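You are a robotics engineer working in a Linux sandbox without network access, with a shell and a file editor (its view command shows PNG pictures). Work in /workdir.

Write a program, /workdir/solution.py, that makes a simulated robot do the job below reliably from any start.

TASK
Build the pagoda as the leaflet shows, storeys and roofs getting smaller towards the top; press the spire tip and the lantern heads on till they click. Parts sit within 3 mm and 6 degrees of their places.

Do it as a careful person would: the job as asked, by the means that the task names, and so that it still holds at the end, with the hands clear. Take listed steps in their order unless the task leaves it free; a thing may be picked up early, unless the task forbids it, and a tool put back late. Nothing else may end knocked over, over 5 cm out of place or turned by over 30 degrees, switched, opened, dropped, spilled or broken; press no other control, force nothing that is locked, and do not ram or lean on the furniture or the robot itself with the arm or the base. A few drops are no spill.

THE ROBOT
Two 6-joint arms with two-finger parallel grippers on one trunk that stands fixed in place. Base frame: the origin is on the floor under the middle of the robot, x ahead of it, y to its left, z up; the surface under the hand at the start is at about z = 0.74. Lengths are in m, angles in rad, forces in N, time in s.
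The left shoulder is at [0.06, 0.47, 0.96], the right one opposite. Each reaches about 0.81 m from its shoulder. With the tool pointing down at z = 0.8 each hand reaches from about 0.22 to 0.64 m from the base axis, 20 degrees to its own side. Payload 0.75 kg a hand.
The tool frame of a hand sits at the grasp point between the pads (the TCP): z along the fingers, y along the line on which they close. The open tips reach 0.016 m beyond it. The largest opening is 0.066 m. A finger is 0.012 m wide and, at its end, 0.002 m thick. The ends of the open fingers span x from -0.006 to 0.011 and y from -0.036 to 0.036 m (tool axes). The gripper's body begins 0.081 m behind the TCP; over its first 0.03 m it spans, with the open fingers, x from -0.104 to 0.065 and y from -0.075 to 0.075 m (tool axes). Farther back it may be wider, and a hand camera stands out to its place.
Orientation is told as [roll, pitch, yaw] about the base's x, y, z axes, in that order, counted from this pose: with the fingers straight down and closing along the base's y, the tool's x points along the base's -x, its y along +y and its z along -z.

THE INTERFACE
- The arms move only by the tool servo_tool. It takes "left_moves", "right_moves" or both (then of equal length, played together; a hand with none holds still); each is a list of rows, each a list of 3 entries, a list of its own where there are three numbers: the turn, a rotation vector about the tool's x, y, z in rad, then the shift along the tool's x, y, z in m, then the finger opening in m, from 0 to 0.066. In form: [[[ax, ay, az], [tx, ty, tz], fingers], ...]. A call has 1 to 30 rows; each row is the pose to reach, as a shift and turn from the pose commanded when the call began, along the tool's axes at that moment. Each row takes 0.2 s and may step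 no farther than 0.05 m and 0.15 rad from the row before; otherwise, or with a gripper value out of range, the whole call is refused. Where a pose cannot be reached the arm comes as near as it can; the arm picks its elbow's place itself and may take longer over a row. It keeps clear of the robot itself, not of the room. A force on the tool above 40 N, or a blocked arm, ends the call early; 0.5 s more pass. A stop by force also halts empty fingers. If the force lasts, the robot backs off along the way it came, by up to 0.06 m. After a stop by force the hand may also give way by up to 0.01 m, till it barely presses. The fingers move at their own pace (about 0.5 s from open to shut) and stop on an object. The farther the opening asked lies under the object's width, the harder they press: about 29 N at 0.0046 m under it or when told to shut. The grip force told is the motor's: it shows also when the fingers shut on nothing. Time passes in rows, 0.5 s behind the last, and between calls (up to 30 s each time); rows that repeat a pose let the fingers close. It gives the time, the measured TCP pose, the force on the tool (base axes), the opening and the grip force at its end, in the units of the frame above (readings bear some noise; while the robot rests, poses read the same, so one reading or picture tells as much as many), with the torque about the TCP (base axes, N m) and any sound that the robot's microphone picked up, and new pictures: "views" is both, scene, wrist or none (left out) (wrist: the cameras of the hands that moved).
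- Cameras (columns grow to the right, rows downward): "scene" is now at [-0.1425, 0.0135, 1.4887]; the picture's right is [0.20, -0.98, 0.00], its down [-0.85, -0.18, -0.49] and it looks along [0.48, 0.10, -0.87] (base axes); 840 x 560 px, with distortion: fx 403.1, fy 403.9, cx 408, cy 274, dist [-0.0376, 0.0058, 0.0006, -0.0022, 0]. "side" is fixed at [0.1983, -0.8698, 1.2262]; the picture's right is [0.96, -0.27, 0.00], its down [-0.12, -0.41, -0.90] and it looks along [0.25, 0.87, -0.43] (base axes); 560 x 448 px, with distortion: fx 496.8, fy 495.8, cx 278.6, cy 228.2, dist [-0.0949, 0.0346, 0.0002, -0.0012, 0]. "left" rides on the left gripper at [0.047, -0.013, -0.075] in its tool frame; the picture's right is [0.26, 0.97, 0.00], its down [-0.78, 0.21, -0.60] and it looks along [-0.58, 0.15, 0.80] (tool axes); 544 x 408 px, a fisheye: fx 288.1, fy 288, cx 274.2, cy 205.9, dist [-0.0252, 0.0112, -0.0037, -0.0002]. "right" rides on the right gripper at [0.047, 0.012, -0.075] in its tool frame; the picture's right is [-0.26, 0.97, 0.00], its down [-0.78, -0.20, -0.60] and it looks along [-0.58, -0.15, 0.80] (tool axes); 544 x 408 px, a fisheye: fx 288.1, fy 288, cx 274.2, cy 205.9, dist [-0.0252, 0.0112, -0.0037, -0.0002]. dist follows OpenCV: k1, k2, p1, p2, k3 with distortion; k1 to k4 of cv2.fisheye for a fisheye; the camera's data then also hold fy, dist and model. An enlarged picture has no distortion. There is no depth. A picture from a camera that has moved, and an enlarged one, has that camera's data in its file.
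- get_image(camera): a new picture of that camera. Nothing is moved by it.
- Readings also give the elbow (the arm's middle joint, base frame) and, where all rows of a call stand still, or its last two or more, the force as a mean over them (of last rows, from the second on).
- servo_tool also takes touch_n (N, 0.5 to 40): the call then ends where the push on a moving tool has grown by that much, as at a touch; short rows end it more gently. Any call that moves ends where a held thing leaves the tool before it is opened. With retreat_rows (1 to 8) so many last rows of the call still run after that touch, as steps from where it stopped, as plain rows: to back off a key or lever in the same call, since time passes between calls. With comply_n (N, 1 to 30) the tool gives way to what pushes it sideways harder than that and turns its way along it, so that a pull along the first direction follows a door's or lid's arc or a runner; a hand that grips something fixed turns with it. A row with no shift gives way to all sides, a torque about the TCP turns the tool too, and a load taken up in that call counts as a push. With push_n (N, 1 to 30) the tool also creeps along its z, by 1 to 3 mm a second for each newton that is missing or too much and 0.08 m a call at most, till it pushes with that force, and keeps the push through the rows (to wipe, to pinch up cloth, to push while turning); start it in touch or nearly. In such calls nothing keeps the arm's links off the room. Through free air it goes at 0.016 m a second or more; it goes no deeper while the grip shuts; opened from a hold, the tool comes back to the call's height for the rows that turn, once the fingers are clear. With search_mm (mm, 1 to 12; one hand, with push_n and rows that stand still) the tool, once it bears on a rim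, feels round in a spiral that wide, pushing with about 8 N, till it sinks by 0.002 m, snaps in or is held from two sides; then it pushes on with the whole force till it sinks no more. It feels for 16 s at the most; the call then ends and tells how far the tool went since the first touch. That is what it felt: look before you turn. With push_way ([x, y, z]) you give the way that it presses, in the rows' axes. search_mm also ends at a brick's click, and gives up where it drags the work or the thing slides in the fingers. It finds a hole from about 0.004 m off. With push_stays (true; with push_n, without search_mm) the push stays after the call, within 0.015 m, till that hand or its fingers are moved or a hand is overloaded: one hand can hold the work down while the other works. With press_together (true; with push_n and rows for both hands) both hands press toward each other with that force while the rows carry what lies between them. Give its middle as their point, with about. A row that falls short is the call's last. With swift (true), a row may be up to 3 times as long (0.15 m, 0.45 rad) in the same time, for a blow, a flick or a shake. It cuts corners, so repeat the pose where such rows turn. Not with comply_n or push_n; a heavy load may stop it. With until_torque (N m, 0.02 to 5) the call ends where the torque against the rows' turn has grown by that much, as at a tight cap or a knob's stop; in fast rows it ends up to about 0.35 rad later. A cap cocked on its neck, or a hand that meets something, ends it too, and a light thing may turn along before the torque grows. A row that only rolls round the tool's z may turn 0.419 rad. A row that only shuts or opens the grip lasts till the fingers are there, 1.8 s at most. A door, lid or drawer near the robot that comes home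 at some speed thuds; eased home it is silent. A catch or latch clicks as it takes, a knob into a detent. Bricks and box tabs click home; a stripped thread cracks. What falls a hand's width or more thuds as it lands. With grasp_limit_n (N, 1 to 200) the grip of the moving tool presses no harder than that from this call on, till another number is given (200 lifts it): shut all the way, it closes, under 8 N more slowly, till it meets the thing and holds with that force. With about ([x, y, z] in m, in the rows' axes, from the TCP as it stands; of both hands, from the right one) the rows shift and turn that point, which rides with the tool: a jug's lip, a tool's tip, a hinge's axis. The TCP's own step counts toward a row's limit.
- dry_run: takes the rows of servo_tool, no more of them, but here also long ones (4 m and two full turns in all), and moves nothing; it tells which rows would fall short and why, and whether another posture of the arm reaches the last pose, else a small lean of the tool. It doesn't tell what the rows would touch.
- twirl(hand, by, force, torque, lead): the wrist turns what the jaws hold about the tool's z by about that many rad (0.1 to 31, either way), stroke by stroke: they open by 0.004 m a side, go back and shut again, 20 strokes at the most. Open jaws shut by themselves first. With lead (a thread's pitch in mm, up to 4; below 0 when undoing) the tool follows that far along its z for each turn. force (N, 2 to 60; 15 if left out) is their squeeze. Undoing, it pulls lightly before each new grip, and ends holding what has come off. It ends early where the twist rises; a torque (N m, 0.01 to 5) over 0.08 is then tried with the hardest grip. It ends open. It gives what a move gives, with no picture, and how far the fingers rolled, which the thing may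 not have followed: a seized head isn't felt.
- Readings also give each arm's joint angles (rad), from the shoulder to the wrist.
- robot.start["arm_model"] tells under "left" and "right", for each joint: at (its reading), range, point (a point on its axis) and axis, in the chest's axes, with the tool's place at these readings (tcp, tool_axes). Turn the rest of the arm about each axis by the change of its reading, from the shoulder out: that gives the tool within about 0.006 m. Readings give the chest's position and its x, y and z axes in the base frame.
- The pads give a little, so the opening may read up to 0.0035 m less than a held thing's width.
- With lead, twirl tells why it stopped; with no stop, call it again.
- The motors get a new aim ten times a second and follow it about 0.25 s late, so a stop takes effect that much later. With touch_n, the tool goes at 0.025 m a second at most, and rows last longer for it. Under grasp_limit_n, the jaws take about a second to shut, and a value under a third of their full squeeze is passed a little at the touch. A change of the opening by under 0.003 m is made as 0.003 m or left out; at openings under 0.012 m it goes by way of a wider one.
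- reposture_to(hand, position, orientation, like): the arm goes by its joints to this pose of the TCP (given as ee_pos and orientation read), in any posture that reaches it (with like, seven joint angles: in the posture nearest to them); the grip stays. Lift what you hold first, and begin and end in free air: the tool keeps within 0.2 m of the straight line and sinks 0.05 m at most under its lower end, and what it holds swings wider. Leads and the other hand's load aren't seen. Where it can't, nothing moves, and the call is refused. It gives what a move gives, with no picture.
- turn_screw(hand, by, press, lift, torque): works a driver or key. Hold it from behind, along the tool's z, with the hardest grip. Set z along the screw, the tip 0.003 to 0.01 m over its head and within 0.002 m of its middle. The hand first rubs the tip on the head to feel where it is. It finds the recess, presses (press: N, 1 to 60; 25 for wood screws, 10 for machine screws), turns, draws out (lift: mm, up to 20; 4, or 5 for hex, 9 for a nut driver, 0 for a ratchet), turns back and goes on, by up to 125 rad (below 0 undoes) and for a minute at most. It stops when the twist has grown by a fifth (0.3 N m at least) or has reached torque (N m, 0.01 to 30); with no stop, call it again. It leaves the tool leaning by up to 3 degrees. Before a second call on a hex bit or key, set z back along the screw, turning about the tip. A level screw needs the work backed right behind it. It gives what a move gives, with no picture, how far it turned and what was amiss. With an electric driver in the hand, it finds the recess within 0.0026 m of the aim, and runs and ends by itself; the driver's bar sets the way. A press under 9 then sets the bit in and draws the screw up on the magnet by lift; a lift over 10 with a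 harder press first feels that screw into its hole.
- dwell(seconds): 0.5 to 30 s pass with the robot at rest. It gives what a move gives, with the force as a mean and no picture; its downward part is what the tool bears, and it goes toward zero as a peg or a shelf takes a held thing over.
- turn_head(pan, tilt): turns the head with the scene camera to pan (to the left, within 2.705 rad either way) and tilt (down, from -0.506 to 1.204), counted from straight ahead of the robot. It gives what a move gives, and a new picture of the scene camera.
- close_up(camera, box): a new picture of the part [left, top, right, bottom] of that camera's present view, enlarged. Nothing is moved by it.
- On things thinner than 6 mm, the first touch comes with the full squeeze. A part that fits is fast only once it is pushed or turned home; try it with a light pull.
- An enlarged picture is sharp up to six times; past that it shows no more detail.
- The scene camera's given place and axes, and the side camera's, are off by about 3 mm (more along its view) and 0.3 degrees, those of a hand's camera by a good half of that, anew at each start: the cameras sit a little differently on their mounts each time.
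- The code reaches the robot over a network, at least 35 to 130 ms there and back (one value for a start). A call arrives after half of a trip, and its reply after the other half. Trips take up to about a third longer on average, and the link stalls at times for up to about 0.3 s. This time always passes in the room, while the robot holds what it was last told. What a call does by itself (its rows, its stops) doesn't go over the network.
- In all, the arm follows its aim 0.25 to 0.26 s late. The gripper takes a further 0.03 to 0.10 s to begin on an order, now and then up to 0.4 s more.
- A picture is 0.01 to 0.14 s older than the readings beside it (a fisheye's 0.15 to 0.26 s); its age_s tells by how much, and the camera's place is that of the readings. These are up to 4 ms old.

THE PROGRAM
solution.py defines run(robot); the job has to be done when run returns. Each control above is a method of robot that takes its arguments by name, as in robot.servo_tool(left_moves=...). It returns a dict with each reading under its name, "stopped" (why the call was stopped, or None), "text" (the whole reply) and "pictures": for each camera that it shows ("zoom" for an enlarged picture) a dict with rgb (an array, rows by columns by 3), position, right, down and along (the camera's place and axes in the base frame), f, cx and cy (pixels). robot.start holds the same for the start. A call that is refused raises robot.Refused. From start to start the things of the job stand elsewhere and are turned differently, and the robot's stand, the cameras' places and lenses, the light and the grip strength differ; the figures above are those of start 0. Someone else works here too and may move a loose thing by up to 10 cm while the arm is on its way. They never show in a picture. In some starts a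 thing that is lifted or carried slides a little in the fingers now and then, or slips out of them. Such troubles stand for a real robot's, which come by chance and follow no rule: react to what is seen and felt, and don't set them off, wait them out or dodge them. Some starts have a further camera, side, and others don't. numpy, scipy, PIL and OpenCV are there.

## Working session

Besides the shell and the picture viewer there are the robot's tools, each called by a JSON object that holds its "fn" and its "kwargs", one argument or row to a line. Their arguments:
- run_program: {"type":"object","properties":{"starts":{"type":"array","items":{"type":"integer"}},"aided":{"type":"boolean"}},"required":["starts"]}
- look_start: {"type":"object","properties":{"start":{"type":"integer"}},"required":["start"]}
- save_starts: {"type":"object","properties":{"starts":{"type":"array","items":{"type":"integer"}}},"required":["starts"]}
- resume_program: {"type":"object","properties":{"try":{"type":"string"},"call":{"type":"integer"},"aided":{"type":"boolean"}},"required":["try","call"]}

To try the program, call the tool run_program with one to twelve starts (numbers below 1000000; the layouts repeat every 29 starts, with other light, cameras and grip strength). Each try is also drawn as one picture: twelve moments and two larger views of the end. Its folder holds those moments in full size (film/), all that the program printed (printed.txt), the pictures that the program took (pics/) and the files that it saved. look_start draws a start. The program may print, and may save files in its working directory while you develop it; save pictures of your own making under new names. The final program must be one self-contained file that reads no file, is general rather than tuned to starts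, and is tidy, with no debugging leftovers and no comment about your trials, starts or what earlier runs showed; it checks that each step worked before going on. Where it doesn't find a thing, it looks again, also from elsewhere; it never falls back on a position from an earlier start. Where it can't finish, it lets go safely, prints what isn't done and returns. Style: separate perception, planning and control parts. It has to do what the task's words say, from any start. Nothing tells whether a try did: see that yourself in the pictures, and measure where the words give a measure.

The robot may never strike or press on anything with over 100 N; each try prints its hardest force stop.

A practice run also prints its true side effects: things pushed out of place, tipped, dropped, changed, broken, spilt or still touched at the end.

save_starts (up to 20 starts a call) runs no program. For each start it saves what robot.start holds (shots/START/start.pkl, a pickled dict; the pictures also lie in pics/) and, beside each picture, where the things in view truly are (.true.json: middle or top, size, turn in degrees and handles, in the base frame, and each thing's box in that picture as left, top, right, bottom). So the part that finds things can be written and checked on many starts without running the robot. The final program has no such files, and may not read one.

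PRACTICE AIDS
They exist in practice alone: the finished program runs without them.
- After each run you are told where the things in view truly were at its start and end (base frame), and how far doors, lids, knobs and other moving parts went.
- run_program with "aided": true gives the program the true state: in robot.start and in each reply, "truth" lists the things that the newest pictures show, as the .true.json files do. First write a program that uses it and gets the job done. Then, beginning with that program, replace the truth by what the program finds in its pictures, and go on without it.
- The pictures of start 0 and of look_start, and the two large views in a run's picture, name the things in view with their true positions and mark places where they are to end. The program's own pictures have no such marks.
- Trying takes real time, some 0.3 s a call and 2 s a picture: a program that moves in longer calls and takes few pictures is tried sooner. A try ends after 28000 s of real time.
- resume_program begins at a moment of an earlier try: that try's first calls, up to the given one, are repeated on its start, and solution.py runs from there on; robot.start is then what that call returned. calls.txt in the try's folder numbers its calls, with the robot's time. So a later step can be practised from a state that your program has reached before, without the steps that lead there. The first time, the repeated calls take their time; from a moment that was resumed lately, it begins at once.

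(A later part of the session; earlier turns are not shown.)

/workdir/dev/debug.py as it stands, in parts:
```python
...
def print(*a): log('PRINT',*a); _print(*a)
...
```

```bash
cd /workdir; cat src/s5_control.py
```

```text
# ======================================================================================================
# Control
# ======================================================================================================

# How far each joint stays behind its aim after turning forwards, and backwards; refined while the arm works.
USUAL_LAG = np.array([[-5, 7, 4, -3, -3, -4], [5, 35, 14, 3, 2, 4]]) * 1e-3
STICKING = np.array([1.5, 1.0, 2.0, 3.0, 2.5, 4.0]) * 1e-3
RUN_UPS = np.array(list(itertools.product((-1, 1), repeat=6))) * np.array([8, 12, 10, 16, 18, 16]) * 1e-3
JOINT_STIFFNESS = np.array([70.0, 265.0, 227.0, 45.0, 65.0, 20.0])
# Forces: a touch, one that sets a part square, the most that a grip holds against, the most that is used.
TOUCH, SQUARING, SLIPPING, HARDEST = 5.5, 14.0, 12.5, 33.0


class Trouble(Exception):
    """Something isn't as believed. The cure is to back off and look again."""


def read_pose(reply, side):
    pose = shift(*reply[f"{side}_ee_pos"])
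    pose[:3, :3] = Rotation.from_euler("xyz", reply[f"{side}_orientation"]).as_matrix()
    return pose @ TOOL_DOWN


class Arm:
    """Moves one arm. Its joints stick, so each is aimed beyond its goal by the lag it has in that direction."""

    def __init__(self, rig, side):
        self.rig, self.side, self.world = rig, side, rig.world
        self.aim, self.grip = self.reading, 0.066
        self.lags, self.backwards = USUAL_LAG.copy(), np.zeros(6, int)

    @property
    def reading(self):
        return self.world.belief.readings[self.side]

    @property
    def tool(self):
        return self.world.pose(f"{self.side} hand")

    @property
    def force(self):
        """How hard the tool presses down; about 2 N of it are the joints' friction."""
        return self.rig.forces[self.side][2]

    @property
    def lag(self):
        return self.lags[self.backwards, range(6)]

    def reading_for(self, tool):
        belief = self.world.belief
        return inverse(self.side, tool @ invert(belief.local[f"{self.side} hand"])) - belief.offsets[self.side]

    def jacobian(self, point):
        return arm_jacobian(self.side, self.reading + self.world.belief.offsets[self.side], spot(self.tool, point))

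    def error(self, goal, point):
        """The way from the tool to a goal, for a point on the tool, in the base's axes."""
        return np.r_[spot(goal, point) - spot(self.tool, point), untwist(goal @ invert(self.tool))[3:]]

    def send(self, aims, grips=(), rests=2):
        """Plays joint aims, then finger openings, then rows at rest."""
        aims = list(densify(self.side, [self.aim, *aims], 0.035, 0.12)[1:])
        rows = [(aim, self.grip) for aim in aims] + [((aims or [self.aim])[-1], grip) for grip in grips]
        rows += rows[-1:] * rests
        for first in range(0, len(rows), 24):
            chunk, origin = rows[first:first + 24], invert(forward(self.side, self.aim))
            steps = [untwist(origin @ forward(self.side, aim)).tolist() for aim, _ in chunk]
            moves = [[step[3:], step[:3], float(grip)] for step, (_, grip) in zip(steps, chunk)]
            reply = self.rig.call("servo_tool", views="none", **{f"{self.side}_moves": moves})
            self.aim, self.grip = chunk[-1]
            self.heed(reply)

    def set_aim(self, aim):
        """A short move by the joints, which is more exact than rows are."""
        pose = forward(self.side, aim) @ TOOL_DOWN
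        reply = self.rig.call("reposture_to", hand=self.side, position=pose[:3, 3].tolist(),
                              orientation=Rotation.from_matrix(pose[:3, :3]).as_euler("xyz").tolist(),
                              like=self.rig.joint_angles[self.side])
        self.aim = aim
        self.heed(reply)

    def heed(self, reply):
        """A stop is trouble, unless it only tells that empty fingers have come off something they pressed on."""
        reason = reply["stopped"] or "out of reach" * ("out of reach" in reply["text"])
        if reason:
            self.aim = self.reading
            if self.world.held(self.side) or "left the tool" not in reason:
                raise Trouble(f"the {self.side} arm was stopped: {reason}")

    def aims_along(self, path):
        """Aims that lead through joint readings; a joint that turns back first takes up its slack."""
        aims, before, moved = [], self.reading, np.zeros(6, bool)
        for goal in path:
            moving = abs(goal - before) > STICKING
            self.backwards = np.where(moving, goal < before, self.backwards)
            if not aims:
                aims.append(self.aim + 0.8 * moving * (before - self.lag - self.aim))
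            before, moved = np.where(moving, goal, before), moved | moving
            aims.append(np.where(moved, before - self.lag, self.aim))
        return aims

    def travel(self, goal):
        """Goes to joint angles by a way that is clear."""
        way = transit(self.world, self.side, goal, self.grip)
        if way is None:
            raise Trouble(f"the {self.side} arm has no clear way")
        self.send(self.aims_along(self.reading_for(forward(self.side, densify(self.side, way, 0.03, 0.1)[1:]))))

    def line(self, *goals, stride=0.008):
        """Goes in straight lines."""
        poses = [self.tool]
        for goal in goals:
            start = poses[-1]
            way = untwist(invert(start) @ goal)
            count = int(max(norm(way[:3]) / stride, norm(way[3:]) / 0.05)) + 1
            poses += [start @ twist(way * (k + 1) / count) for k in range(count)]
        self.send(self.aims_along(self.reading_for(np.array(poses[1:]))))

    def fingers(self, *openings):
        self.send([], openings, rests=1)

    def step(self, goal, learning=0.0):
        """A short move to joint readings; in free air it can teach the lags."""
        moving = abs(goal - self.reading) > STICKING
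        self.set_aim(self.aims_along([goal])[-1])
        self.lags[self.backwards, range(6)] += learning * moving * (self.reading - goal)
        self.lags = np.clip(self.lags, USUAL_LAG - 0.025, USUAL_LAG + 0.025)

    def approach(self, goal, point, onward, leeway):
        """Brings a point on the tool to its goal, ready to go on in the direction onward.

        Joints that slide come to rest more evenly than joints that are nudged, so each trial takes a run-up.
        The first stops short, as the lags aren't known yet. A tool that has overshot isn't drawn back.
        """
        target, short = (self.reading_for(shift(*-way * onward) @ goal) for way in (0, 0.003))
        astray = norm(RUN_UPS @ self.jacobian(point)[:3].T - 0.009 * onward, axis=1)
        run_up = RUN_UPS[np.argmin(astray + 1.3 * np.maximum(0, np.sign(RUN_UPS) * (short - target)).sum(1))]
        self.step(short - run_up, 0.5)
        self.step(short, 0.9)
        for trial in range(6):
            if trial or norm(np.cross(self.error(goal, point)[:3], onward)) > 1.5 * leeway[0]:
                self.step(target - run_up, 0.5)
            self.step(target, 0.5)
            error = self.error(goal, point)
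            if (abs(error) < leeway * (1 + 0.25 * trial)).all() or error[:3] @ onward < -0.002:
                break

    def bear_down(self, goal, point, force):
        """Adds this much downward force at a point on the tool, while the wrist steers that point over its goal."""
        reach, aside = self.jacobian(point)[:3], self.error(goal, point)[:2]
        aim = self.aim - force * reach[2] / JOINT_STIFFNESS
        aim[3:5] += np.linalg.lstsq(reach[:2, 3:5], aside * min(0.6, 2 * MM / norm(aside)), rcond=0.1)[0]
        self.set_aim(aim)

    def lower(self, goal, point, firm, stride=0.004):
        """Goes down to the goal in short steps, or until something bears a firm push. Tells how far above it ends."""
        height, stuck = -self.error(goal, point)[2], 0
        while height > 1.2 * MM and stuck < 7 and self.force < firm + (0 if stuck else 4):
            if self.force > TOUCH:
                self.bear_down(goal, point, 2.5)
            else:
                self.step(self.reading_for(raised(goal, max(height - stride, 0) - stuck * MM)))
            before, height = height, -self.error(goal, point)[2]
            stuck = stuck + 1 if before - height < MM else 0
        return height

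    def press(self, goal, point, most):
        """Pushes down towards the goal, harder and harder until it clicks, then on to set the part square.

        The push grows only while the point is over its goal. It ends if the point slips aside or sinks too deep.
        """
        held_firm, nearest = 0, np.inf
        for _ in range(40):
            error, clicked = self.error(goal, point), self.rig.task in self.rig.clicked
            aside, firm = norm(error[:2]), self.force > (SQUARING if clicked else most)
            held_firm, nearest = held_firm + firm, min(nearest, aside)
            if held_firm > 2 or aside > nearest + 0.005 or error[2] > 0.003 * clicked:
                break
            self.bear_down(goal, point, 0.0 if firm or aside > 1.2 * MM else 3.0)
        for _ in range(8):
            if self.force > 1.5 * TOUCH:
                self.bear_down(goal, point, -min(0.4 * self.force, 7.0))

    def relax(self):
        """Takes the load off the joints without moving."""
        self.set_aim(self.reading - self.lags.mean(0))


class Rig:
    """The robot, with the world as its readings and pictures tell it. A click counts for the part named by task."""

    def __init__(self, robot):
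        self.robot, start = robot, robot.start
        self.joint_angles, self.forces = {}, {}
        self.task, self.clicked, self.thudded = None, set(), False
        self.world = World({side: (read_pose(start, side), given_pose(start["pictures"][side])) for side in SIDES})
        self.take(start)
        self.arms = {side: Arm(self, side) for side in SIDES}
        self.views = {side: View(side, start["pictures"][side]) for side in SIDES}

    def take(self, reply):
        for side in SIDES:
            if f"{side}_ee_pos" in reply:
                self.world.read_arm(side, inverse(side, read_pose(reply, side)), reply[f"{side}_grip_width"])
                self.joint_angles[side] = list(reply[f"{side}_joint angles"])
                self.forces[side] = reply[f"{side}_ft_force"]
        heard = reply["text"].partition("heard:")[2].partition("\n")[0]
        if "click" in heard or "snap" in heard:
            self.clicked.add(self.task)
        self.thudded |= "thud" in heard
        return reply

    def call(self, control, **arguments):
        try:
            return self.take(getattr(self.robot, control)(**arguments))
        except self.robot.Refused as refusal:
            raise Trouble(f"{control} was refused: {refusal}") from refusal

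    def picture(self, camera):
        self.views[camera] = View(camera, self.call("get_image", camera=camera)["pictures"][camera])
        return self.views[camera]

    def close_up(self, camera, points, columns=1, rows=1):
        """An enlarged picture, in so many tiles, of the part of a camera's view that holds these points."""
        wide = self.views[camera]
        pixels = np.clip(wide.pixels(apply(invert(self.world.pose(camera)), points)), 0, wide.size)
        low, high, count = pixels.min(0), pixels.max(0), np.array([columns, rows])
        aspect = np.array([1.0, 2 / 3 if camera == "scene" else 1.0])
        size = np.minimum(aspect * max(100, (((high - low) / count + 12) / aspect).max()), wide.size)
        tiles = []
        for index in itertools.product(range(columns), range(rows)):
            corner = np.clip(low + (high - low) * (np.array(index) + 0.5) / count - size / 2, 0, wide.size - size)
            box = [int(value) for value in np.r_[corner, corner + size]]
            tiles.append(self.call("close_up", camera=camera, box=box)["pictures"]["zoom"])
        return View(camera, mosaic(tiles))
```

```bash
cd /workdir; cat src/s6_job.py; cat dev/debug.py; cat mk.sh
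```

```text
# ======================================================================================================
# The job
# ======================================================================================================

EVERYTHING = sum(SEARCH_ORDER, ())
MOST_FAILURES, MOST_TURNS = 9, 32


def leeway(kind, across, upright):
    """How exactly a part is to be placed, along and about the base's axes."""
    return np.array([across * MM, across * MM, upright * MM, DEG, DEG, (4 if kind.folds == ROUND else 0.5) * DEG])


class Builder:
    """Works through the leaflet: finds each part, brings it to its seat, and checks that it sits."""

    def __init__(self, robot):
        self.rig = Rig(robot)
        self.world, self.arms, self.steps = self.rig.world, self.rig.arms, leaflet_steps()
        self.failures, self.turns = Counter(), Counter()
        self.tried, self.waiting = set(), {}
        self.unsure, self.regrip, self.skew = False, False, 0.0

    def build(self):
        self.attempt(self.begin)
        while self.next_step():
            while step := self.next_step():
                self.turns[step.part] += 1
                if not self.attempt(self.advance, step):
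                    self.failures[step.part] += 1
                    self.regrip = True
                if self.unsure or self.rig.thudded:
                    self.attempt(self.recover)
            self.attempt(self.recover)

    def attempt(self, action, *arguments):
        try:
            action(*arguments)
        except Trouble as trouble:
            print(f"Trouble: {trouble}.")
            self.unsure = True
            return False
        return True

    def next_step(self):
        """The first step that is neither done, nor given up, nor behind one that was."""
        blocked = set()
        for step in self.steps:
            if step.part not in self.world.seated:
                if (self.failures[step.part] < MOST_FAILURES and self.turns[step.part] < MOST_TURNS
                        and step.below not in blocked):
                    return step
                blocked.add(step.part)
        return None

    def finish(self):
        """Lets go of what is still held, clears the hands away and tells how the job stands."""
        for side in SIDES:
            self.attempt(self.let_go, side)
            self.attempt(self.park, side)
        undone = [step.part for step in self.steps if step.part not in self.world.seated]
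        print("Not done: " + ", ".join(undone) + "." if undone else "The pagoda is built.")

    # ---- Looking ----

    def begin(self):
        for side in SIDES:
            self.world.calibrate(self.rig.views[side])
            self.arms[side].relax()
            self.park(side)
        picture = self.rig.call("turn_head", pan=0.15, tilt=0.9)["pictures"]["scene"]
        self.world.belief.local["scene"] = given_pose(picture)
        self.rig.views["scene"] = View("scene", picture)
        self.world.find_table(self.rig.views["scene"])
        self.world.detect(self.rig.views["scene"], ["base", "leaflet"])
        self.survey()

    def park(self, side):
        """Takes an arm out of the way; one that holds a part waits over the place it took it from."""
        goal = self.waiting[side] if self.world.held(side) else PARKED[side]
        if abs(self.world.joints(side) - goal).max() > 0.15:
            self.arms[side].travel(goal)

    def survey(self):
        """Checks all things in an enlarged picture of the table, and searches for those that have gone."""
        world = self.world
        (near, right), (far, left) = world.table
        corners = np.array([[x, y, TABLE] for x in (near, min(far, near + 0.65)) for y in (right, left)])
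        view = self.rig.close_up("scene", corners, 3, 2)
        if "base" in world.things and not world.observe(view, "base", doubtful=True):
            world.relocate_base(view)
        for _ in range(6):
            gone = self.forget(world.update(view)[1])
            for step in self.steps:
                if step.part in self.tried - world.things and {"base", step.below} <= world.things:
                    if world.suppose(view, step.part, raised(seat_pose(world, step), 0.003)):
                        self.judge(step)
            if not gone:
                break
        world.detect(view, EVERYTHING)
        self.unsure = self.rig.thudded = False

    def forget(self, missing):
        """Drops the missing things from the world, but none that is held or bears another."""
        bearing = {name for step in self.steps if self.world.mounted(step.part) for name in (step.support, step.below)}
        gone = missing - bearing - {"base"} - {self.world.held(side) for side in SIDES}
        self.world.things -= gone
        self.world.seated -= gone
        return gone

    def recover(self):
        for side, arm in self.arms.items():
            name = self.world.held(side)
            arm.relax()
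            if name and not self.holds(side, name):
                self.give_up_hold(arm, name)
            self.park(side)
        self.survey()

    def give_up_hold(self, arm, name):
        """A part has slipped. If the fingers have caught some end of it, they set it back; else they rise from it."""
        try:
            if self.world.opening[arm.side] > 0.002:
                self.set_back(arm, name)
        finally:
            self.world.belief.attach(name, None)
            self.world.things.remove(name)
            self.skew = 0.0
        arm.line(raised(arm.tool, HOVER))

    def search(self, step):
        """Looks for a part from above with the hands' cameras, on its seat as well as on the table."""
        world, name = self.world, step.part
        around = world.pose(name if name in world.belief.slot else "scene")[:3, 3]
        for side, tool in lookouts(world, around)[:12]:
            self.park(SIDES[side == "left"])
            self.arms[side].grip = 0.066
            self.arms[side].travel(inverse(side, tool))
            view = self.rig.picture(side)
            world.update(view)
            world.detect(view, [name, "base"])
            if {name, "base"} <= world.things:
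                return
        world.mirages.clear()
        self.failures[name] += 2
        raise Trouble(f"the {name} can't be found")

    def look(self, side, *needed):
        """Looks with a hand's camera. A needed part that lies otherwise than believed is taken in as it lies."""
        world, view = self.world, self.rig.picture(side)
        seen, missing = world.update(view, doubtful=(*needed, "base"))
        self.unsure |= any(world.loose(name) and name not in FIXTURES for name in missing)
        for name in sorted(set(needed) - seen):
            if world.loose(name) and name != "base" and not world.reconsider(view, name):
                world.dismiss(name)
            raise Trouble(f"the {name} isn't as it was")

    def look_closely(self, side, name, below):
        """An enlarged look at a small part and at what lies under it."""
        world, kind = self.world, kind_of(name)
        if kind.shape.radius < 0.035:
            points = np.vstack([apply(raised(world.pose(name), -drop), kind.shape.corners) for drop in (0, below)])
            view = self.rig.close_up(side, points)
            world.update(view, doubtful=[name])
            if kind.knob and world.mounted(name):
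                world.reconsider(view, name, 54)

    def holds(self, side, name):
        return -0.004 < self.world.opening[side] - kind_of(name).width < 0.002 + 0.04 * abs(self.skew)

    # ---- Handling ----

    def advance(self, step):
        """Does the next thing that brings a part nearer to its seat."""
        world, name = self.world, step.part
        self.rig.task = name
        for side in SIDES:
            if world.held(side) not in (None, name):
                return self.let_go(side)
        if not {name, "base"} <= world.things:
            return self.search(step)
        if name in self.tried and step.clicks and world.loose(name) and self.on_pin(step):
            world.belief.attach(name, "base")
        if world.mounted(name):
            return self.press_home(step)
        route = plan(world, self.steps, step, wary=self.failures[name] > 0 if world.loose(name) else self.regrip)
        if route is None:
            if world.loose(name):
                world.dismiss(name)
            raise Trouble(f"no grip brings the {name} to its seat")
        return self.follow(route)

    def follow(self, route):
        take, put, last = route.first_leg()
        self.park(SIDES[put.side == "left"])
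        if take:
            return self.pick(route.name, take, route.skew)
        return self.mount(route.step, put) if last else self.put_down(route.name, put)

    def pick(self, name, hold, skew):
        world, arm, kind = self.world, self.arms[hold.side], kind_of(name)
        grip = invert(world.pose(name)) @ hold.pose @ hold.grip

        def tool(back):
            return world.pose(name) @ grip @ shift(z=-back)

        back = standoff(kind, grip)
        arm.grip = hold.opening
        arm.travel(inverse(arm.side, tool(back)))
        for _ in range(3):
            self.look(arm.side, name)
            if self.failures[name] and world.reconsider(self.rig.views[arm.side], name):
                return
            if norm(arm.error(tool(back), PINCH)[:3]) < 0.008:
                break
            arm.line(tool(back))
        above = back - 0.026
        arm.line(tool(above + 0.008))
        self.look(arm.side, name)
        arm.approach(tool(above), PINCH, tool(0)[:3, 2], leeway(kind, 1.0, 2.0))
        for _ in range(3):
            arm.step(arm.reading_for(tool(0)))
            if (abs(arm.error(tool(0), PINCH)) < leeway(kind, 1.5, 1.2) * [1, 1, 1, 2, 2, 3]).all():
                break
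        arm.relax()
        arm.fingers(*np.arange(hold.opening - 0.004, kind.width - 0.005, -0.004), 0, 0)
        self.skew = skew
        if not self.holds(arm.side, name):
            self.skew = 0.0
            arm.fingers(hold.opening)
            arm.line(tool(back))
            raise Trouble(f"the fingers didn't close on the {name}")
        world.grasp(arm.side, name, grip)
        self.rig.clicked.discard(name)
        self.regrip = bool(skew)
        self.waiting[arm.side] = inverse(arm.side, raised(arm.tool, HOVER))
        arm.line(raised(arm.tool, HOVER))
        if skew:
            world.belief.loosen(name, world.on_floor(name, 3, 3, 1, 2, 2, abs(skew) / DEG))
            self.look(arm.side, name)

    def release(self, arm, name, opening):
        grip, self.skew = invert(self.world.belief.local[name]), 0.0
        arm.relax()
        self.world.belief.attach(name, None)
        arm.fingers(*np.arange(self.world.opening[arm.side] + 0.001, opening, 0.004), opening)
        arm.line(arm.tool @ shift(z=-standoff(kind_of(name), grip)), stride=0.006)

    def let_go(self, side):
        """Sets a held part down on a free place or, failing that, where it was taken from."""
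        arm, name = self.arms[side], self.world.held(side)
        for step in self.steps:
            if step.part == name:
                route = Route(self.world, step, aside=True, wary=True)
                if not (route.legs and self.attempt(self.follow, route)) and self.world.held(side):
                    self.set_back(arm, name)

    def set_back(self, arm, name):
        self.park(arm.side)
        arm.lower(raised(arm.tool, -2 * HOVER), PINCH, TOUCH)
        self.release(arm, name, min(self.world.opening[arm.side] + 0.008, 0.066))

    def put_down(self, name, hold):
        world, arm = self.world, self.arms[hold.side]
        pose = hold.pose @ hold.grip @ world.belief.local[name]

        def tool(height):
            return raised(pose, height) @ invert(world.belief.local[name])

        arm.travel(inverse(arm.side, tool(HOVER)))
        self.look(arm.side, name)
        arm.line(tool(0.007))
        arm.lower(tool(-0.008), PINCH, TOUCH)
        self.release(arm, name, hold.opening)
        world.rest_on_floor(name)
        self.unsure |= self.regrip
        self.look(arm.side, name)

    def mount(self, step, hold):
        """Sets the held part into or onto its seat and lets go."""
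        world, arm, name, kind = self.world, self.arms[hold.side], step.part, kind_of(step.part)
        turn = hold.grip @ world.belief.local[name]

        def tool(height, aside=(0, 0)):
            return shift(*aside, height) @ seat_pose(world, step) @ turn @ invert(world.belief.local[name])

        if kind_of(step.support).folds == ROUND:
            self.take_as_seated(next(other for other in self.steps if other.part == step.support))
        hover = step.depth + 0.02
        arm.travel(inverse(arm.side, viewpoint(world, self.rig.views[arm.side], tool(hover), step.below)))
        self.look(arm.side, name, step.below)
        self.look_closely(arm.side, step.support, 0)
        arm.line(tool(hover), tool(step.depth + 0.01))
        self.tried.add(name)
        for attempt in range(8):
            self.look(arm.side, name)
            self.look_closely(arm.side, name, 0.02)
            foot, spiral = world.belief.local[name][:3, 3], np.array([np.cos(2.4 * attempt), np.sin(2.4 * attempt)])
            aside = lean_offset(world, step) + 0.4 * plumb_offset(world, step) + 0.45 * MM * np.sqrt(attempt) * spiral
            if attempt and step.clicks:
                # A part that may be on its pin stays low: lifted farther, it would pull its support out.
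                arm.step(arm.reading_for(tool(step.depth + 0.002, aside)))
            else:
                arm.approach(tool(step.depth + (0.0045 if step.clicks else 0.002), aside), foot, -UP,
                             leeway(kind, 0.4, 1))
            if step.clicks:
                height = arm.lower(tool(-0.004, aside), foot, 7, 0.003) - 0.004
            else:
                height = arm.lower(tool(step.depth - 0.0055, aside), foot, 7) + step.depth - 0.0055
            if height < step.depth - (0.002 if step.clicks else 0.004):
                break
            arm.step(arm.reading_for(raised(arm.tool, 0.004 if step.clicks else 0.008)))
        else:
            raise Trouble(f"the {name} doesn't go on")
        if step.clicks:
            self.attempt(arm.press, tool(MM, aside - lean_offset(world, step)), foot, SLIPPING)
        else:
            arm.lower(tool(-0.004, aside - lean_offset(world, step) + 0.6 * plumb_offset(world, step)), foot, 7)
        self.release(arm, name, hold.opening)
        self.check_seat(arm.side, step)

    def check_seat(self, side, step):
        world, name = self.world, step.part
        world.belief.attach(name, "base")
        if name in self.rig.clicked:
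            world.belief.local[name] = invert(world.pose("base")) @ seat_pose(world, step)
        world.belief.loosen(name, spread(1, 1, 1 if name in self.rig.clicked else 2, 3, 3, 1))
        seen = world.update(self.rig.picture(side), doubtful=[name])[0]
        if name not in seen and not world.reconsider(self.rig.views[side], name, 54):
            world.things.remove(name)
            raise Trouble(f"the {name} isn't on its seat")
        self.look_closely(side, name, 0)
        self.judge(step)
        if not world.mounted(name):
            raise Trouble(f"the {name} doesn't sit right")

    def misfit(self, step):
        """How far a part is aside of and above its seat, and by what angle it leans."""
        pose = invert(seat_pose(self.world, step)) @ self.world.pose(step.part)
        return norm(pose[:2, 3]), pose[2, 3], np.arccos(min(pose[2, 2], 1))

    def on_pin(self, step):
        aside, height, tilt = self.misfit(step)
        return aside < 0.012 and -0.004 < height < step.depth + 0.001 and tilt < 45 * DEG

    def judge(self, step):
        """Takes a part as seated, as still to be pressed, or as one that has to be set in anew."""
        name, clicked, (aside, height, tilt) = step.part, step.part in self.rig.clicked, self.misfit(step)
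        share = 0.75 if self.failures[name] < 2 else 1.0
        if (max(height / 0.004, tilt / (6 * DEG)) < share and aside < 0.003 * (share if step.clicks else 1)
                and (clicked or not step.clicks)):
            self.take_as_seated(step)
        elif not (step.clicks and self.on_pin(step)):
            self.world.belief.attach(name, None)

    def take_as_seated(self, step):
        seat, quantum = seat_pose(self.world, step), 2 * np.pi / kind_of(step.part).folds
        turn = invert(seat) @ self.world.pose(step.part)
        yaw = round(np.arctan2(turn[1, 0], turn[0, 0]) / quantum) * quantum
        self.world.seat(step.part, step.support, seat @ spin(2, yaw))

    def press_home(self, step):
        """Takes the knob of a part on its pin between the fingertips, which sets it straight, and presses on it."""
        world, name = self.world, step.part
        holds = pressing_holds(world, step)
        if not holds:
            raise Trouble(f"no hand can press on the {name}")
        hold = holds[self.failures[name] // 2 % len(holds)]
        arm = self.arms[hold.side]

        def tool(height):
            return raised(pressing_pose(world, step), height) @ hold.grip

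        self.park(SIDES[hold.side == "left"])
        arm.grip = hold.opening
        arm.travel(inverse(arm.side, tool(0.022)))
        self.look(arm.side, name)
        self.look_closely(arm.side, name, 0.01)
        arm.line(tool(0.009))
        arm.approach(tool(0), FINGERTIPS, -UP, leeway(kind_of(name), 0.6, 1))
        arm.relax()
        arm.fingers(0.016, 0.011, 0.0065, 0.0065)
        self.attempt(arm.press, shift(*seat_pose(world, step)[:3, 3] - 0.003 * UP) @ hold.grip, FINGERTIPS, HARDEST)
        arm.relax()
        arm.fingers(0.011, 0.015, hold.opening)
        arm.line(raised(arm.tool, 0.025), stride=0.006)
        self.check_seat(arm.side, step)
        if name not in world.seated:
            raise Trouble(f"the {name} " + ("leans" if name in self.rig.clicked else "didn't click"))


def run(robot):
    builder = Builder(robot)
    try:
        builder.build()
    finally:
        builder.finish()


# ---------------- dev hooks ----------------
import pickle, time, os, traceback, copy
np.seterr(all='ignore'); np.set_printoptions(precision=2,suppress=True,linewidth=200)
LOG=open('log.txt','w'); T0=time.time(); N=[0]; LOOK=[0]; TRUTH=[None]; CALLS=[]; MATCH={}; NOBS=[0]
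def log(*a):
    LOG.write(f'[{N[0]:4d} {time.time()-T0:5.0f}] '+' '.join(str(x) for x in a)+'\n'); LOG.flush()
_print=print
def print(*a): log('PRINT',*a); _print(*a)
def wrap(cls,name):
    def deco(f):
        old=getattr(cls,name); setattr(cls,name,lambda self,*a,**k:f(old,self,*a,**k))
    return deco
TN={'pagoda base':'base','stone stairs':'stairs','spire':'spire','spire ring':'ring'}
for i,o in enumerate('first second third fourth fifth'.split()): TN[o+' storey']=f'storey {i+1}'; TN[o+' roof']=f'roof {i+1}'
@wrap(Rig,'call')
def _(old,s,control,**k):
    N[0]+=1; t=time.time(); r=old(s,control,**k)
    if r.get('truth'): TRUTH[0]=r['truth']
    if control in('servo_tool','reposture_to'):
        side=k.get('hand') or ('left' if 'left_moves' in k else 'right')
        CALLS.append(dict(n=N[0],side=side,rows=len(k.get(side+'_moves',[])),q=s.world.belief.readings[side].copy(),F=r[side+'_ft_force'],Fm=r.get(side+'_mean force'),w=r[side+'_grip_width'],t=r['time'],dt=time.time()-t))
        s.reply=r
    extra=[l for l in r['text'].split('\n') if not l.startswith(('time','left_','right_','chest','head pan','left joints','right joints','truth')) and len(l)<400 and control in('servo_tool','reposture_to') and l.strip()]
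    if r['stopped'] or extra: log('REPLY',r['stopped'],extra)
    return r
@wrap(Arm,'send')
def _(old,s,*a,**k):
    try: old(s,*a,**k)
    finally: CALLS[-1].update(aim=s.aim.copy(),back=s.backwards.copy())
@wrap(Arm,'set_aim')
def _(old,s,*a,**k):
    try: old(s,*a,**k)
    finally: CALLS[-1].update(aim=s.aim.copy(),back=s.backwards.copy())
def overlay(w,view,scale):
    im=cv2.resize(view.rgb.clip(0,255).astype(np.uint8),None,fx=scale,fy=scale,interpolation=cv2.INTER_CUBIC)
    for n in sorted(w.things):
        for p in (w.outline(view,n).pixels+.5)*scale-.5: cv2.circle(im,tuple(int(x*16) for x in p),14,(0,255,255) if MATCH.get(n) else (255,0,255),-1,cv2.LINE_AA,4)
    return im
@wrap(World,'observe')
def _(old,s,view,name,*a,**k):
    NOBS[0]+=1
    before=s.belief.relative(view.camera,name)[0]; m=old(s,view,name,*a,**k); MATCH[name]=m
    if m: m.moved=norm(spot(m.pose,kind_of(name).shape.centre)-spot(before,kind_of(name).shape.centre))*1e3
    return m
def snapshot(w): return copy.deepcopy((w.belief.__dict__,w.things,w.table,w.opening,w.last_seen_from))
@wrap(World,'update')
def _(old,s,view,*a,**k):
    MATCH.clear(); NOBS[0]=0; LOOK[0]+=1; pre=snapshot(s); t=time.process_time(); r=old(s,view,*a,**k)
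    log(f'  look{LOOK[0]} {view.camera} f{view.focal[0]:.0f} {time.process_time()-t:.1f}s x{NOBS[0]//max(1,len(MATCH))}:',', '.join(f'{n} {m.support:.2f}/{m.count}/{m.moved:.1f}/s{m.surprise:.0f}' if m else n+' NO' for n,m in MATCH.items()),'MISSING' if r[1] else '',r[1] or '')
    v=copy.copy(view); v._grain={}; v.image=v.glare=None; v.rgb=cv2.imencode('.png',view.rgb.clip(0,255).round().astype(np.uint8))[1]
    pickle.dump(dict(view=v.__dict__,pre=pre,post=snapshot(s),truth=TRUTH[0],n=N[0],args=(a,k)),open(f'look{LOOK[0]}.pkl','wb'))
    return r
def truth_error(w,name):
    c=spot(w.pose(name),kind_of(name).shape.centre); ts=[t for t in TRUTH[0] or () if TN.get(t['name'])==(name if not name.startswith('ring') else 'ring')]
    if not ts: return None
    t=min(ts,key=lambda t:norm(c-t['centre'])); M=w.pose(name); f=kind_of(name).folds
    return short(np.r_[(c-t['centre'])*1e3,0 if f==ROUND else (np.degrees(np.arctan2(M[1,0],M[0,0]))-t['yaw']+180/f)%(360/f)-180/f]),t['tilt']
def desc(h):
    T=h.pose@h.grip; return f'{h.side} {(T[:3,3]*1e3).round()} lean{np.degrees(np.arccos(np.clip(-T[2,2],-1,1))):.0f} o{h.opening*1e3:.0f} q{inverse(h.side,T)}'
def dump_state(s):
    pickle.dump((snapshot(s.world),{h:(a.aim,a.grip,a.lags,a.backwards) for h,a in s.arms.items()},{c:dict(v.__dict__,rgb=None,image=None,glare=None,_grain={}) for c,v in s.rig.views.items()},(s.failures,s.rig.clicked,s.waiting,s.world.seated,s.tried)),open(f'state{N[0]}.pkl','wb'))
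@wrap(Builder,'press_home')
def _(old,s,step):
    log('PRESS',step.part); dump_state(s); old(s,step)
@wrap(Builder,'search')
def _(old,s,step):
    log('SEARCH',step.part); dump_state(s); old(s,step)
@wrap(Builder,'judge')
def _(old,s,step):
    log('  seat',step.part,short(untwist(invert(seat_pose(s.world,step))@s.world.pose(step.part))[:3]*1e3),'tilt %.1f'%np.degrees(np.arccos(min(1,s.world.pose(step.part)[2,2]))),'truth err',truth_error(s.world,step.part))
    old(s,step)
for nm in ('pick','put_down','mount'):
    def f(old,s,x,hold,*a,nm=nm):
        name=getattr(x,'part',x); log(nm.upper(),name,desc(hold),*['skew %.0f'%(v/DEG) for v in a if v]); dump_state(s)
        old(s,x,hold,*a)
    wrap(Builder,nm)(f)
U=np.array([1e3]*3+[1/DEG]*3)
def short(v,d=1): return '['+' '.join(f'{x:.{d}f}' for x in v)+']'
@wrap(Arm,'approach')
def _(old,s,goal,point,*a):
    tr=[]; st=s.step
    def step(*a): st(*a); tr.append(s.error(goal,point)*U)
    s.step=step
    try: old(s,goal,point,*a)
    finally: del s.step; log('  approach up',*[short(t[:3]) for t in tr if abs(t[2])<4.5],'n',len(tr),'tilt',short(tr[-1][3:]) if tr else '')
@wrap(Arm,'lower')
def _(old,s,goal,point,*a,**k):
    tr=[]; st=s.set_aim
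    def step(*a): st(*a); tr.append(short(s.error(goal,point)[:3]*1e3)+str(round(s.rig.reply[s.side+'_ft_force'][2])))
    s.set_aim=step
    try: h=old(s,goal,point,*a,**k)
    finally: del s.set_aim; log('  lower',*tr,'tilt',short((s.error(goal,point)*U)[3:]))
    return h
@wrap(World,'grasp')
def _(old,s,side,name,grip):
    g=s.pose(name)@grip; T=s.pose(side+' hand'); log('  grasp w%.1f'%((s.opening[side]-kind_of(name).width)*1e3),short(untwist(invert(g@shift(*PINCH))@T@shift(*PINCH))*U)); old(s,side,name,grip)
@wrap(Arm,'press')
def _(old,s,goal,point,*b):
    tr=[]; st=s.set_aim
    def send(*a,**k): st(*a,**k); tr.append(short(-s.error(goal,point)[:3]*1e3)+str(round(s.force))+'*'*(s.rig.task in s.rig.clicked))
    s.set_aim=send
    try: old(s,goal,point,*b)
    finally: del s.set_aim; log('  press w%.1f'%(s.world.opening[s.side]*1e3),*tr)
@wrap(World,'reconsider')
def _(old,s,view,name,*a):
    before=s.pose(name); t=time.process_time(); r=old(s,view,name,*a)
    if r: log('  RECONSIDERED',name,view.camera,short(spot(s.pose(name),kind_of(name).shape.centre)*1e3,0),'tilt %.0f -> %.0f'%tuple(np.degrees(np.arccos(np.clip([before[2,2],s.pose(name)[2,2]],-1,1)))),'%.2f'%(MATCH[name].support if MATCH.get(name) else 0))
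    return r
@wrap(World,'enter')
def _(old,s,view,name,*a):
    old(s,view,name,*a); m=MATCH.get(name)
    if N[0]>13 or not m or m.support<.65 or (s.pose(name)[2,2]<.99 and name!='tip'): log('  ENTER',name,view.camera,short(spot(s.pose(name),kind_of(name).shape.centre)*1e3,0),'tilt %.0f'%np.degrees(np.arccos(np.clip(s.pose(name)[2,2],-1,1))),'%.2f'%(m.support if m else 0))
@wrap(Builder,'survey')
def _(old,s,*a,**k):
    t=time.process_time(); old(s,*a,**k); log('SURVEY missing',[n for n in EVERYTHING if n not in s.world.things],f'{time.process_time()-t:.0f}s')
RECOVERS=[0]
@wrap(Builder,'recover')
def _(old,s,*a,**k):
    RECOVERS[0]+=1; log('RECOVER'); dump_state(s)
    if RECOVERS[0]>MAX_RECOVER: raise SystemError('too many recoveries')
    old(s,*a,**k)
def restore(b,path):
    snap,arms,views,*more=pickle.load(open(path,'rb')); w=b.world
    if more: b.failures,b.rig.clicked,b.waiting,w.seated,b.tried=(*more[0],set())[:5]; b.failures=Counter(b.failures)
    w.belief.__dict__,w.things,w.table,op,w.last_seen_from=snap
    b.rig.take(b.rig.robot.start)
    for h,a in b.arms.items(): a.aim,a.grip,a.lags,a.backwards=arms[h]
    for c,d in views.items(): v=View.__new__(View); v.__dict__=d; v.glare=np.zeros((4,4),np.uint8); b.rig.views[c]=v
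def run(robot):
    try:
        if RESUME: robot.start['pictures']=pickle.load(open('/workdir/shots/0/start.pkl','rb'))['pictures']
        b=Builder(robot)
        if RESUME: restore(b,RESUME); b.begin=lambda:None; N[0]=int(RESUME.split('state')[-1][:-4])
        if SKIP: b.steps=[x for x in b.steps if not x.part.startswith(SKIP)]
        if STOP_AT: b.steps=b.steps[:[s.part for s in b.steps].index(STOP_AT)+1]
        globals().get('SETUP',lambda b:0)(b)
        b.build(); b.finish()
    except BaseException: print(traceback.format_exc()[-900:])
    pickle.dump(CALLS,open('calls.pkl','wb')); print(f'calls {N[0]} looks {LOOK[0]} real {time.time()-T0:.0f}s cpu {time.process_time():.0f}s')
#!/bin/bash
# mk.sh final | mk.sh [settings]
cd /workdir; cat src/s[0-9]_*.py > solution.py
if [ "$1" != final ]; then cat dev/debug.py >> solution.py; echo "RESUME=None; SKIP=None; STOP_AT=None; MAX_RECOVER=25" >> solution.py; echo "$1" >> solution.py; fi
python -c "import ast;ast.parse(open('/workdir/solution.py').read())"
```

```bash
cd /workdir; cat dev/ed.py dev/common.py dev/lg.sh dev/pr.py dev/ng.py; python - <<'E'
import json,glob,numpy as np
rs=[]
for n in range(29):
    t=json.load(open(glob.glob(f'/workdir/shots/{n}/pics/*scene.true.json')[0]))
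    t=t if isinstance(t,list) else t.get('things',t)
    b=[x for x in t if 'base' in x['name']]
    if not b: print(n,'none'); continue
    b=b[0]; c=np.array(b['centre'][:2]); y=np.radians(b['yaw'])
    p=c+0.025*np.array([-np.sin(y),np.cos(y)])
    rs.append((round(float(np.hypot(*(p-[.06,.47]))),3),n,round(float(np.hypot(*(p-[.06,-.47]))),2)))
print(sorted(rs))
E
```

```text
def sub(f,a,b):
    f='/workdir/'+f; s=open(f).read(); assert s.count(a)==1,(f,a,s.count(a)); open(f,'w').write(s.replace(a,b))
def between(f,a,b,new):
    f='/workdir/'+f; s=open(f).read(); assert s.count(a)==1,(f,a,s.count(a)); i=s.index(a); j=s.index(b,i+1) if b else len(s); open(f,'w').write(s[:i]+new+s[j:])
S0,S1,S2,S3,S4,S5,S6='src/s0_geometry.py src/s1_models.py src/s2_perception.py src/s3_world.py src/s4_planning.py src/s5_control.py src/s6_job.py'.split(); DBG='dev/debug.py'
import pickle,sys,time,glob,os
for f in sorted(glob.glob('/workdir/src/s[0-9]_*.py')): exec(compile(open(f).read(),f,'exec'))
np.set_printoptions(precision=3,suppress=True,linewidth=180)
def readpose(r,h):
    M=shift(*r[h+'_ee_pos']); M[:3,:3]=Rotation.from_euler('xyz',r[h+'_orientation']).as_matrix(); return M@TOOL_DOWN
def parked_world(s):
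    st=pickle.load(open(f'/workdir/shots/{s%29}/start.pkl','rb'))
    w=World({h:(readpose(st,h),given_pose(st['pictures'][h])) for h in SIDES}); w.scores={}
    for h,sg in (('left',1),('right',-1)):
        w.read_arm(h,inverse(h,shift(.1,.78*sg,1.1)@spin(2,1.45*sg)@TOOL_DOWN),.066)
    return w
def overlay(w,view,names=None,scale=1,label=True,gamma=1):
    im=cv2.resize((255*(view.rgb.clip(0,255)/255)**gamma).astype(np.uint8),None,fx=scale,fy=scale,interpolation=cv2.INTER_CUBIC)
    for n in (names or sorted(w.things)):
        sh=kind_of(n).shape; M=w.belief.relative(view.camera,n)[0]
        o=Outline(view,sh,M,w.screens(view,spot(M,sh.centre),sh.radius,[n]))
        for p in (o.pixels+.5)*scale-.5: cv2.circle(im,tuple(int(x*16) for x in p),14,(0,255,255),-1,cv2.LINE_AA,4)
        if label and len(o): cv2.putText(im,n,tuple(int(x*scale) for x in o.pixels.min(0)),0,.5,(255,255,255),1,cv2.LINE_AA)
    return im
def load_survey(s):
    d=pickle.load(open(f'../runs/010_start{s}/survey.pkl','rb')); w=parked_world(s)
    w.belief.__dict__,w.things=pickle.load(open(f'w{s}.pkl','rb'))
    return d,w,View('scene',mosaic(d['tiles']))
def crop(w,v,name=None,point=None,half=50,scale=4,names=None,dots=True):
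    p=v.pixels(spot(w.belief.relative(v.camera,name)[0],kind_of(name).shape.centre) if point is None else spot(invert(w.pose(v.camera)),np.array(point)))
    x,y=(p-half).astype(int); A=np.array([[scale,0,-scale*x+(scale-1)/2],[0,scale,-scale*y+(scale-1)/2]],float)
    im=cv2.warpAffine(v.rgb.clip(0,255).astype(np.uint8),A,(2*half*scale,)*2,flags=cv2.INTER_CUBIC)
    for n in (names or ([name] if name else sorted(w.things))) if dots else ():
        sh=kind_of(n).shape; M=w.belief.relative(v.camera,n)[0]
        o=Outline(v,sh,M,w.screens(v,spot(M,sh.centre),sh.radius,[n]))
        for q in o.pixels@A[:,:2]+A[:,2]: cv2.circle(im,tuple(int(x*16) for x in q),20,(0,255,255),-1,cv2.LINE_AA,4)
    return im
def save(ims,cols,name='x'):
    h=max(i.shape[0] for i in ims); wd=max(i.shape[1] for i in ims)
    ims=[np.pad(i,((0,h-i.shape[0]),(0,wd-i.shape[1]),(0,0))) for i in ims]; ims+=[ims[0]*0]*(-len(ims)%cols)
    cv2.imwrite(f'/workdir/pics/{name}.png',np.vstack([np.hstack(ims[i:i+cols]) for i in range(0,len(ims),cols)])[:,:,::-1])
TN={'pagoda base':'base','stone stairs':'stairs','spire':'spire','spire ring':'ring'}
for i,o in enumerate('first second third fourth fifth'.split()): TN[o+' storey']=f'storey {i+1}'; TN[o+' roof']=f'roof {i+1}'
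def errors(w,truth):
    out={}
    for t in truth:
        n=TN.get(t['name'])
        if n is None: continue
        c=[m for m in w.things if m==n or (n=='ring' and m.startswith('ring'))]
        if not c: continue
        e=[(spot(w.pose(m),kind_of(m).shape.centre)-t['centre'])*1e3 for m in c]; k=int(np.argmin(norm(e,axis=1))); M=w.pose(c[k]); f=kind_of(c[k]).folds
        out[c[k]]=np.r_[e[k],0 if f==ROUND else (np.degrees(np.arctan2(M[1,0],M[0,0]))-t['yaw']+180/f)%(360/f)-180/f]
    return out
def load_look(run,k,when='post'):
    d=pickle.load(open(glob.glob(f'/workdir/runs/{run}*')[0]+f'/look{k}.pkl','rb'))
    w=parked_world(0); w.belief.__dict__,w.things,w.table,op,w.last_seen_from=d[when]
    for h in SIDES: w.opening[h]=op[h]; w.hands[h]=hand_shape(op[h])
    v=View.__new__(View); v.__dict__=d['view']; v.rgb=cv2.imdecode(v.rgb,1).astype(np.float32); v.image=cv2.GaussianBlur(np.sqrt(v.rgb+10),(0,0),.7)
    v.glare=(cv2.GaussianBlur(v.rgb.min(2),(0,0),2)>240).astype(np.uint8)
    return w,v,d
#!/bin/bash
# lg.sh run [width] [regex]
grep -v "look[0-9]* " /workdir/runs/$1/log.txt | grep -E "${3:-.}" | cut -c1-${2:-300}
exec(open('/workdir/dev/common.py').read())
import re
for d in sorted(glob.glob('/workdir/runs/03[0-9]*')):
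    if not re.search(sys.argv[1],d) or not os.path.exists(d+'/calls.pkl'): continue
    C={c['n']:c for c in pickle.load(open(d+'/calls.pkl','rb'))}; part=None; out=[]
    for l in open(d+'/log.txt'):
        if m:=re.search(r'PRESS (.*)',l): part=m[1]
        elif 'MOUNT' in l: part=None
        elif part and ' press w' in l:
            n=int(l[1:5]); c=C.get(n); T=forward(c['side'],c['q']); F=[int(x) for x in re.findall(r'\](-?\d+)',l)]
            out.append(f"{part[0]}{c['side'][0]} y{np.degrees(np.arcsin(T[2,0])):.0f} x{np.degrees(np.arcsin(T[2,1])):.0f} F{max(F or [0])}"+('*' if '*' in l else ''))
    print(d[-12:],' | '.join(out))
# ng.py run state part : why no grip
exec(open('/workdir/dev/common.py').read())
def load_state(run,n):
    snap,arms,views,more=pickle.load(open(glob.glob(f'/workdir/runs/{run}')[0]+f'/state{n}.pkl','rb'))
    w=parked_world(0); w.belief.__dict__,w.things,w.table,op,w.last_seen_from=snap
    for h in SIDES: w.opening[h]=op[h]; w.hands[h]=hand_shape(op[h])
    return w
if __name__=='__main__':
    w=load_state(sys.argv[1],sys.argv[2]); name=sys.argv[3].replace('_',' ')
    step=[s for s in leaflet_steps() if s.part==name][0]
    t=time.time(); r=Route(w,step); print('cost',r.cost,r.legs,time.time()-t)
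    P=w.pose(name); print(name,P[:3,3],np.degrees(np.arctan2(P[1,0],P[0,0])),'base',w.pose('base')[:3,3])
    for n in sorted(w.things):
        d=norm(w.pose(n)[:2,3]-P[:2,3])
        if d<.15: print('  near',n,d.round(3),w.pose(n)[:3,3],np.degrees(np.arctan2(w.pose(n)[1,0],w.pose(n)[0,0])).round())
    for st in (0,1):
        pose=r.poses[st]; lift=r.lifts.get(st,HOVER); pc=r.posture_costs(pose[None],lift)[0]
        print('state',st,'final',r.costs[st].min(1),'posture',pc.min((1,2)))
        names=['table']+[n for n in w.things if n!=name]+['self','body']
        for hand,side in enumerate(SIDES):
            idx=np.argsort(pc[hand].ravel())[:6]
            for i in idx:
                c=pc[hand].ravel()[i]
                if not np.isfinite(c): break
                T=pose@r.local.reshape(-1,4,4)[i]
                out=[]
                for o in (11,6):
                    g=gaps(w,side,inverse(side,T[None]),hand_probes(min(r.kind.width+o*MM,.066)),[name],[(r.kind.shape,pose)])[0]
                    out.append({n:round(x*1e3,1) for n,x in zip(names,g) if x<.004})
                print('   ',side,round(float(c),1),'lean',np.degrees(np.arccos(-T[2,2])).round(),inverse(side,T).round(2),out)
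[(0.4, 8, 0.81), (0.402, 17, 0.8), (0.436, 15, 0.9), (0.44, 7, 0.73), (0.44, 12, 0.81), (0.451, 10, 0.72), (0.469, 3, 0.7), (0.478, 24, 0.74), (0.489, 25, 0.81), (0.493, 4, 0.73), (0.502, 11, 0.65), (0.506, 9, 0.68), (0.506, 22, 0.75), (0.509, 14, 0.79), (0.51, 21, 0.7), (0.517, 6, 0.71), (0.518, 1, 0.64), (0.519, 18, 0.7), (0.52, 26, 0.77), (0.528, 2, 0.69), (0.538, 23, 0.63), (0.543, 0, 0.59), (0.549, 19, 0.7), (0.553, 5, 0.71), (0.563, 27, 0.66), (0.601, 20, 0.65), (0.614, 16, 0.73), (0.617, 28, 0.67), (0.625, 13, 0.64)]
```

```bash
cd /workdir; for s in 0 1 4 8 15; do echo == $s; grep -n -A14 "MOUNT tip" runs/031_start$s/log.txt | grep -v "look[0-9]" | cut -c1-420 | head -14; done
```

```text
== 0
490:[1360  3463] MOUNT tip right [ 381.   20. 1027.] lean45 o29 q[0.8  0.48 1.19 0.7  1.06 1.99]
495-[1373  3551]   approach up [6.2 2.2 -2.0] [-2.4 1.1 -2.2] [-0.1 0.4 0.7] [4.6 2.3 -4.5] [0.5 -0.3 0.1] n 6 tilt [-0.1 -0.1 0.3]
496-[1378  3573]   lower [-0.2 -0.5 -14.6]0 [-0.1 0.0 -12.4]2 [0.1 -1.6 -11.0]6 [0.7 -0.9 -9.6]7 [0.5 -0.7 -9.2]9 tilt [-0.2 -0.1 0.0]
497-[1383  3602]   press w16.7 [-0.1 -0.3 3.0]10 [0.7 -0.8 2.8]15 [1.1 -1.2 2.8]14 [1.0 -1.2 2.7]13 [0.5 -1.1 3.0]8
500-[1388  3627]   seat tip [-0.3 -0.7 5.0] tilt 0.7 truth err None
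501-[1388  3627] PRESS tip
504-[1398  3667]   approach up [-0.4 -0.3 2.3] n 3 tilt [-0.2 -0.1 -0.0]
== 1
385:[1047  2804] MOUNT tip right [ 402.   63. 1025.] lean60 o29 q[0.78 0.59 1.14 1.03 0.93 1.77]
390-[1063  2922]   approach up [1.3 -0.0 -0.9] [0.7 0.6 2.0] [-0.5 0.2 -0.3] [0.5 0.0 -0.6] n 8 tilt [-0.1 0.3 0.1]
391-[1073  2976]   lower [0.7 -0.7 -16.9]2 [1.2 -0.8 -13.5]3 [0.2 -0.0 -11.0]3 [-0.5 -0.8 -10.5]3 [-0.6 -1.1 -9.9]4 [-0.6 -0.9 -9.5]5 [-1.9 -1.5 -8.2]6 [-1.3 -0.6 -7.0]9 [0.8 0.1 -5.8]9 [0.1 0.9 -4.8]12 tilt [0.1 0.3 -0.5]
392-[1074  2983]   press w16.5 [0.5 -1.2 -0.2]7
395-[1079  3003]   seat tip [-0.7 -0.3 2.8] tilt 2.7 truth err None
396-[1079  3003] PRESS tip
399-[1089  3043]   approach up [0.0 0.5 -1.6] [0.2 0.4 0.9] n 3 tilt [-0.2 -0.1 0.1]
== 4
436:[1166  3314] MOUNT tip left [ 430.  163. 1026.] lean45 o29 q[-0.42  0.19  1.63 -0.81  1.11 -1.68]
441-[1179  3398]   approach up [0.3 -1.5 -3.2] [-0.3 -0.1 -1.1] [0.3 0.1 -0.4] n 6 tilt [-0.3 -0.1 -0.1]
442-[1186  3435]   lower [-0.0 -0.1 -15.9]2 [0.2 0.3 -12.5]3 [-0.7 -0.2 -11.0]4 [-0.1 1.1 -10.4]4 [-0.3 1.5 -10.3]6 [0.0 1.8 -9.1]9 [0.4 0.8 -8.1]10 tilt [-0.1 0.5 0.4]
443-[1190  3462]   press w16.6 [0.1 1.1 1.7]13 [-0.2 0.7 1.7]13 [0.2 0.1 1.5]14 [-0.7 -0.5 1.9]7
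446-[1195  3485]   seat tip [-0.1 0.1 4.5] tilt 2.4 truth err None
447-[1195  3485] PRESS tip
450-[1205  3516]   approach up [0.2 0.2 -1.5] [0.7 -0.3 0.8] [0.1 0.5 -0.4] n 5 tilt [0.0 0.0 0.2]
== 8
457:[1176  2913] MOUNT tip left [ 406.  271. 1035.] lean1 o29 q[-0.52  0.14  1.48 -0.    1.53 -0.63]
459-[1179  2936] PRINT Trouble: the tip isn't as it was.
460-[1179  2936] RECOVER
462-[1189  2984] SURVEY missing [] 2s
463-[1189  3001] PUT_DOWN tip left [347. 101. 769.] lean0 o42 q[-0.91  0.67  1.58 -0.    0.89  0.66]
465-[1195  3035]   lower [-1.1 1.2 -10.4]2 [-1.2 1.1 -8.3]4 [-1.2 1.1 -8.3]7 tilt [0.2 0.0 -0.2]
467-[1199  3050] RECOVER
469-[1210  3073] SURVEY missing [] 2s
470-[1210  3076] PICK tip left [348.  99. 767.] lean1 o42 q[-0.91  0.68  1.58 -0.02  0.88  0.67]
--
475:[1225  3108] MOUNT tip left [ 406.  271. 1032.] lean0 o29 q[-0.52  0.14  1.49 -0.    1.52 -0.62]
480-[1237  3204]   approach up [0.7 -0.4 0.8] [0.1 0.1 0.8] n 6 tilt [-0.2 0.0 0.0]
481-[1241  3226]   lower [-0.0 -0.3 -12.7]3 [0.1 0.2 -11.5]3 [0.3 0.2 -10.3]6 [0.8 0.1 -9.7]7 tilt [0.2 -0.0 0.3]
482-[1244  3242] REPLY None ['heard: snap']
== 15
380:[ 944  2471] MOUNT tip left [ 477.  334. 1029.] lean45 o29 q[ 0.01  0.19  1.62 -0.81  1.36 -1.44]
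385-[ 955  2571]   approach up [1.4 -1.3 -3.8] [0.4 0.4 -0.4] n 4 tilt [-0.1 -0.1 0.0]
386-[ 959  2591]   lower [-0.7 -0.1 -15.6]3 [-0.5 0.6 -12.4]4 [-0.5 0.8 -12.1]6 [0.1 1.8 -11.7]9 tilt [0.2 0.2 0.2]
387-[ 972  2674]   press w16.6 [0.7 -1.8 6.5]9 [0.4 -1.6 5.6]10 [0.1 -1.2 5.3]10 [-1.5 1.9 1.4]10 [-1.4 1.9 1.2]8 [-0.3 1.4 1.1]8 [0.6 1.5 1.2]9 [0.2 -0.1 1.3]9 [-0.3 -0.2 1.1]10 [-0.9 -0.2 0.5]14 [0.6 -0.1 0.2]16 [0.8 -0.0 0.1]15 [-0.5 -0.5 0.6]8
390-[ 977  2703]   seat tip [-3.2 -1.1 4.1] tilt 12.2 truth err None
391-[ 977  2703] PRESS tip
394-[ 986  2737]   approach up [0.0 0.5 -2.6] [0.7 -0.2 -0.7] [-0.1 0.3 0.3] n 5 tilt [-0.1 -0.1 -0.1]
```

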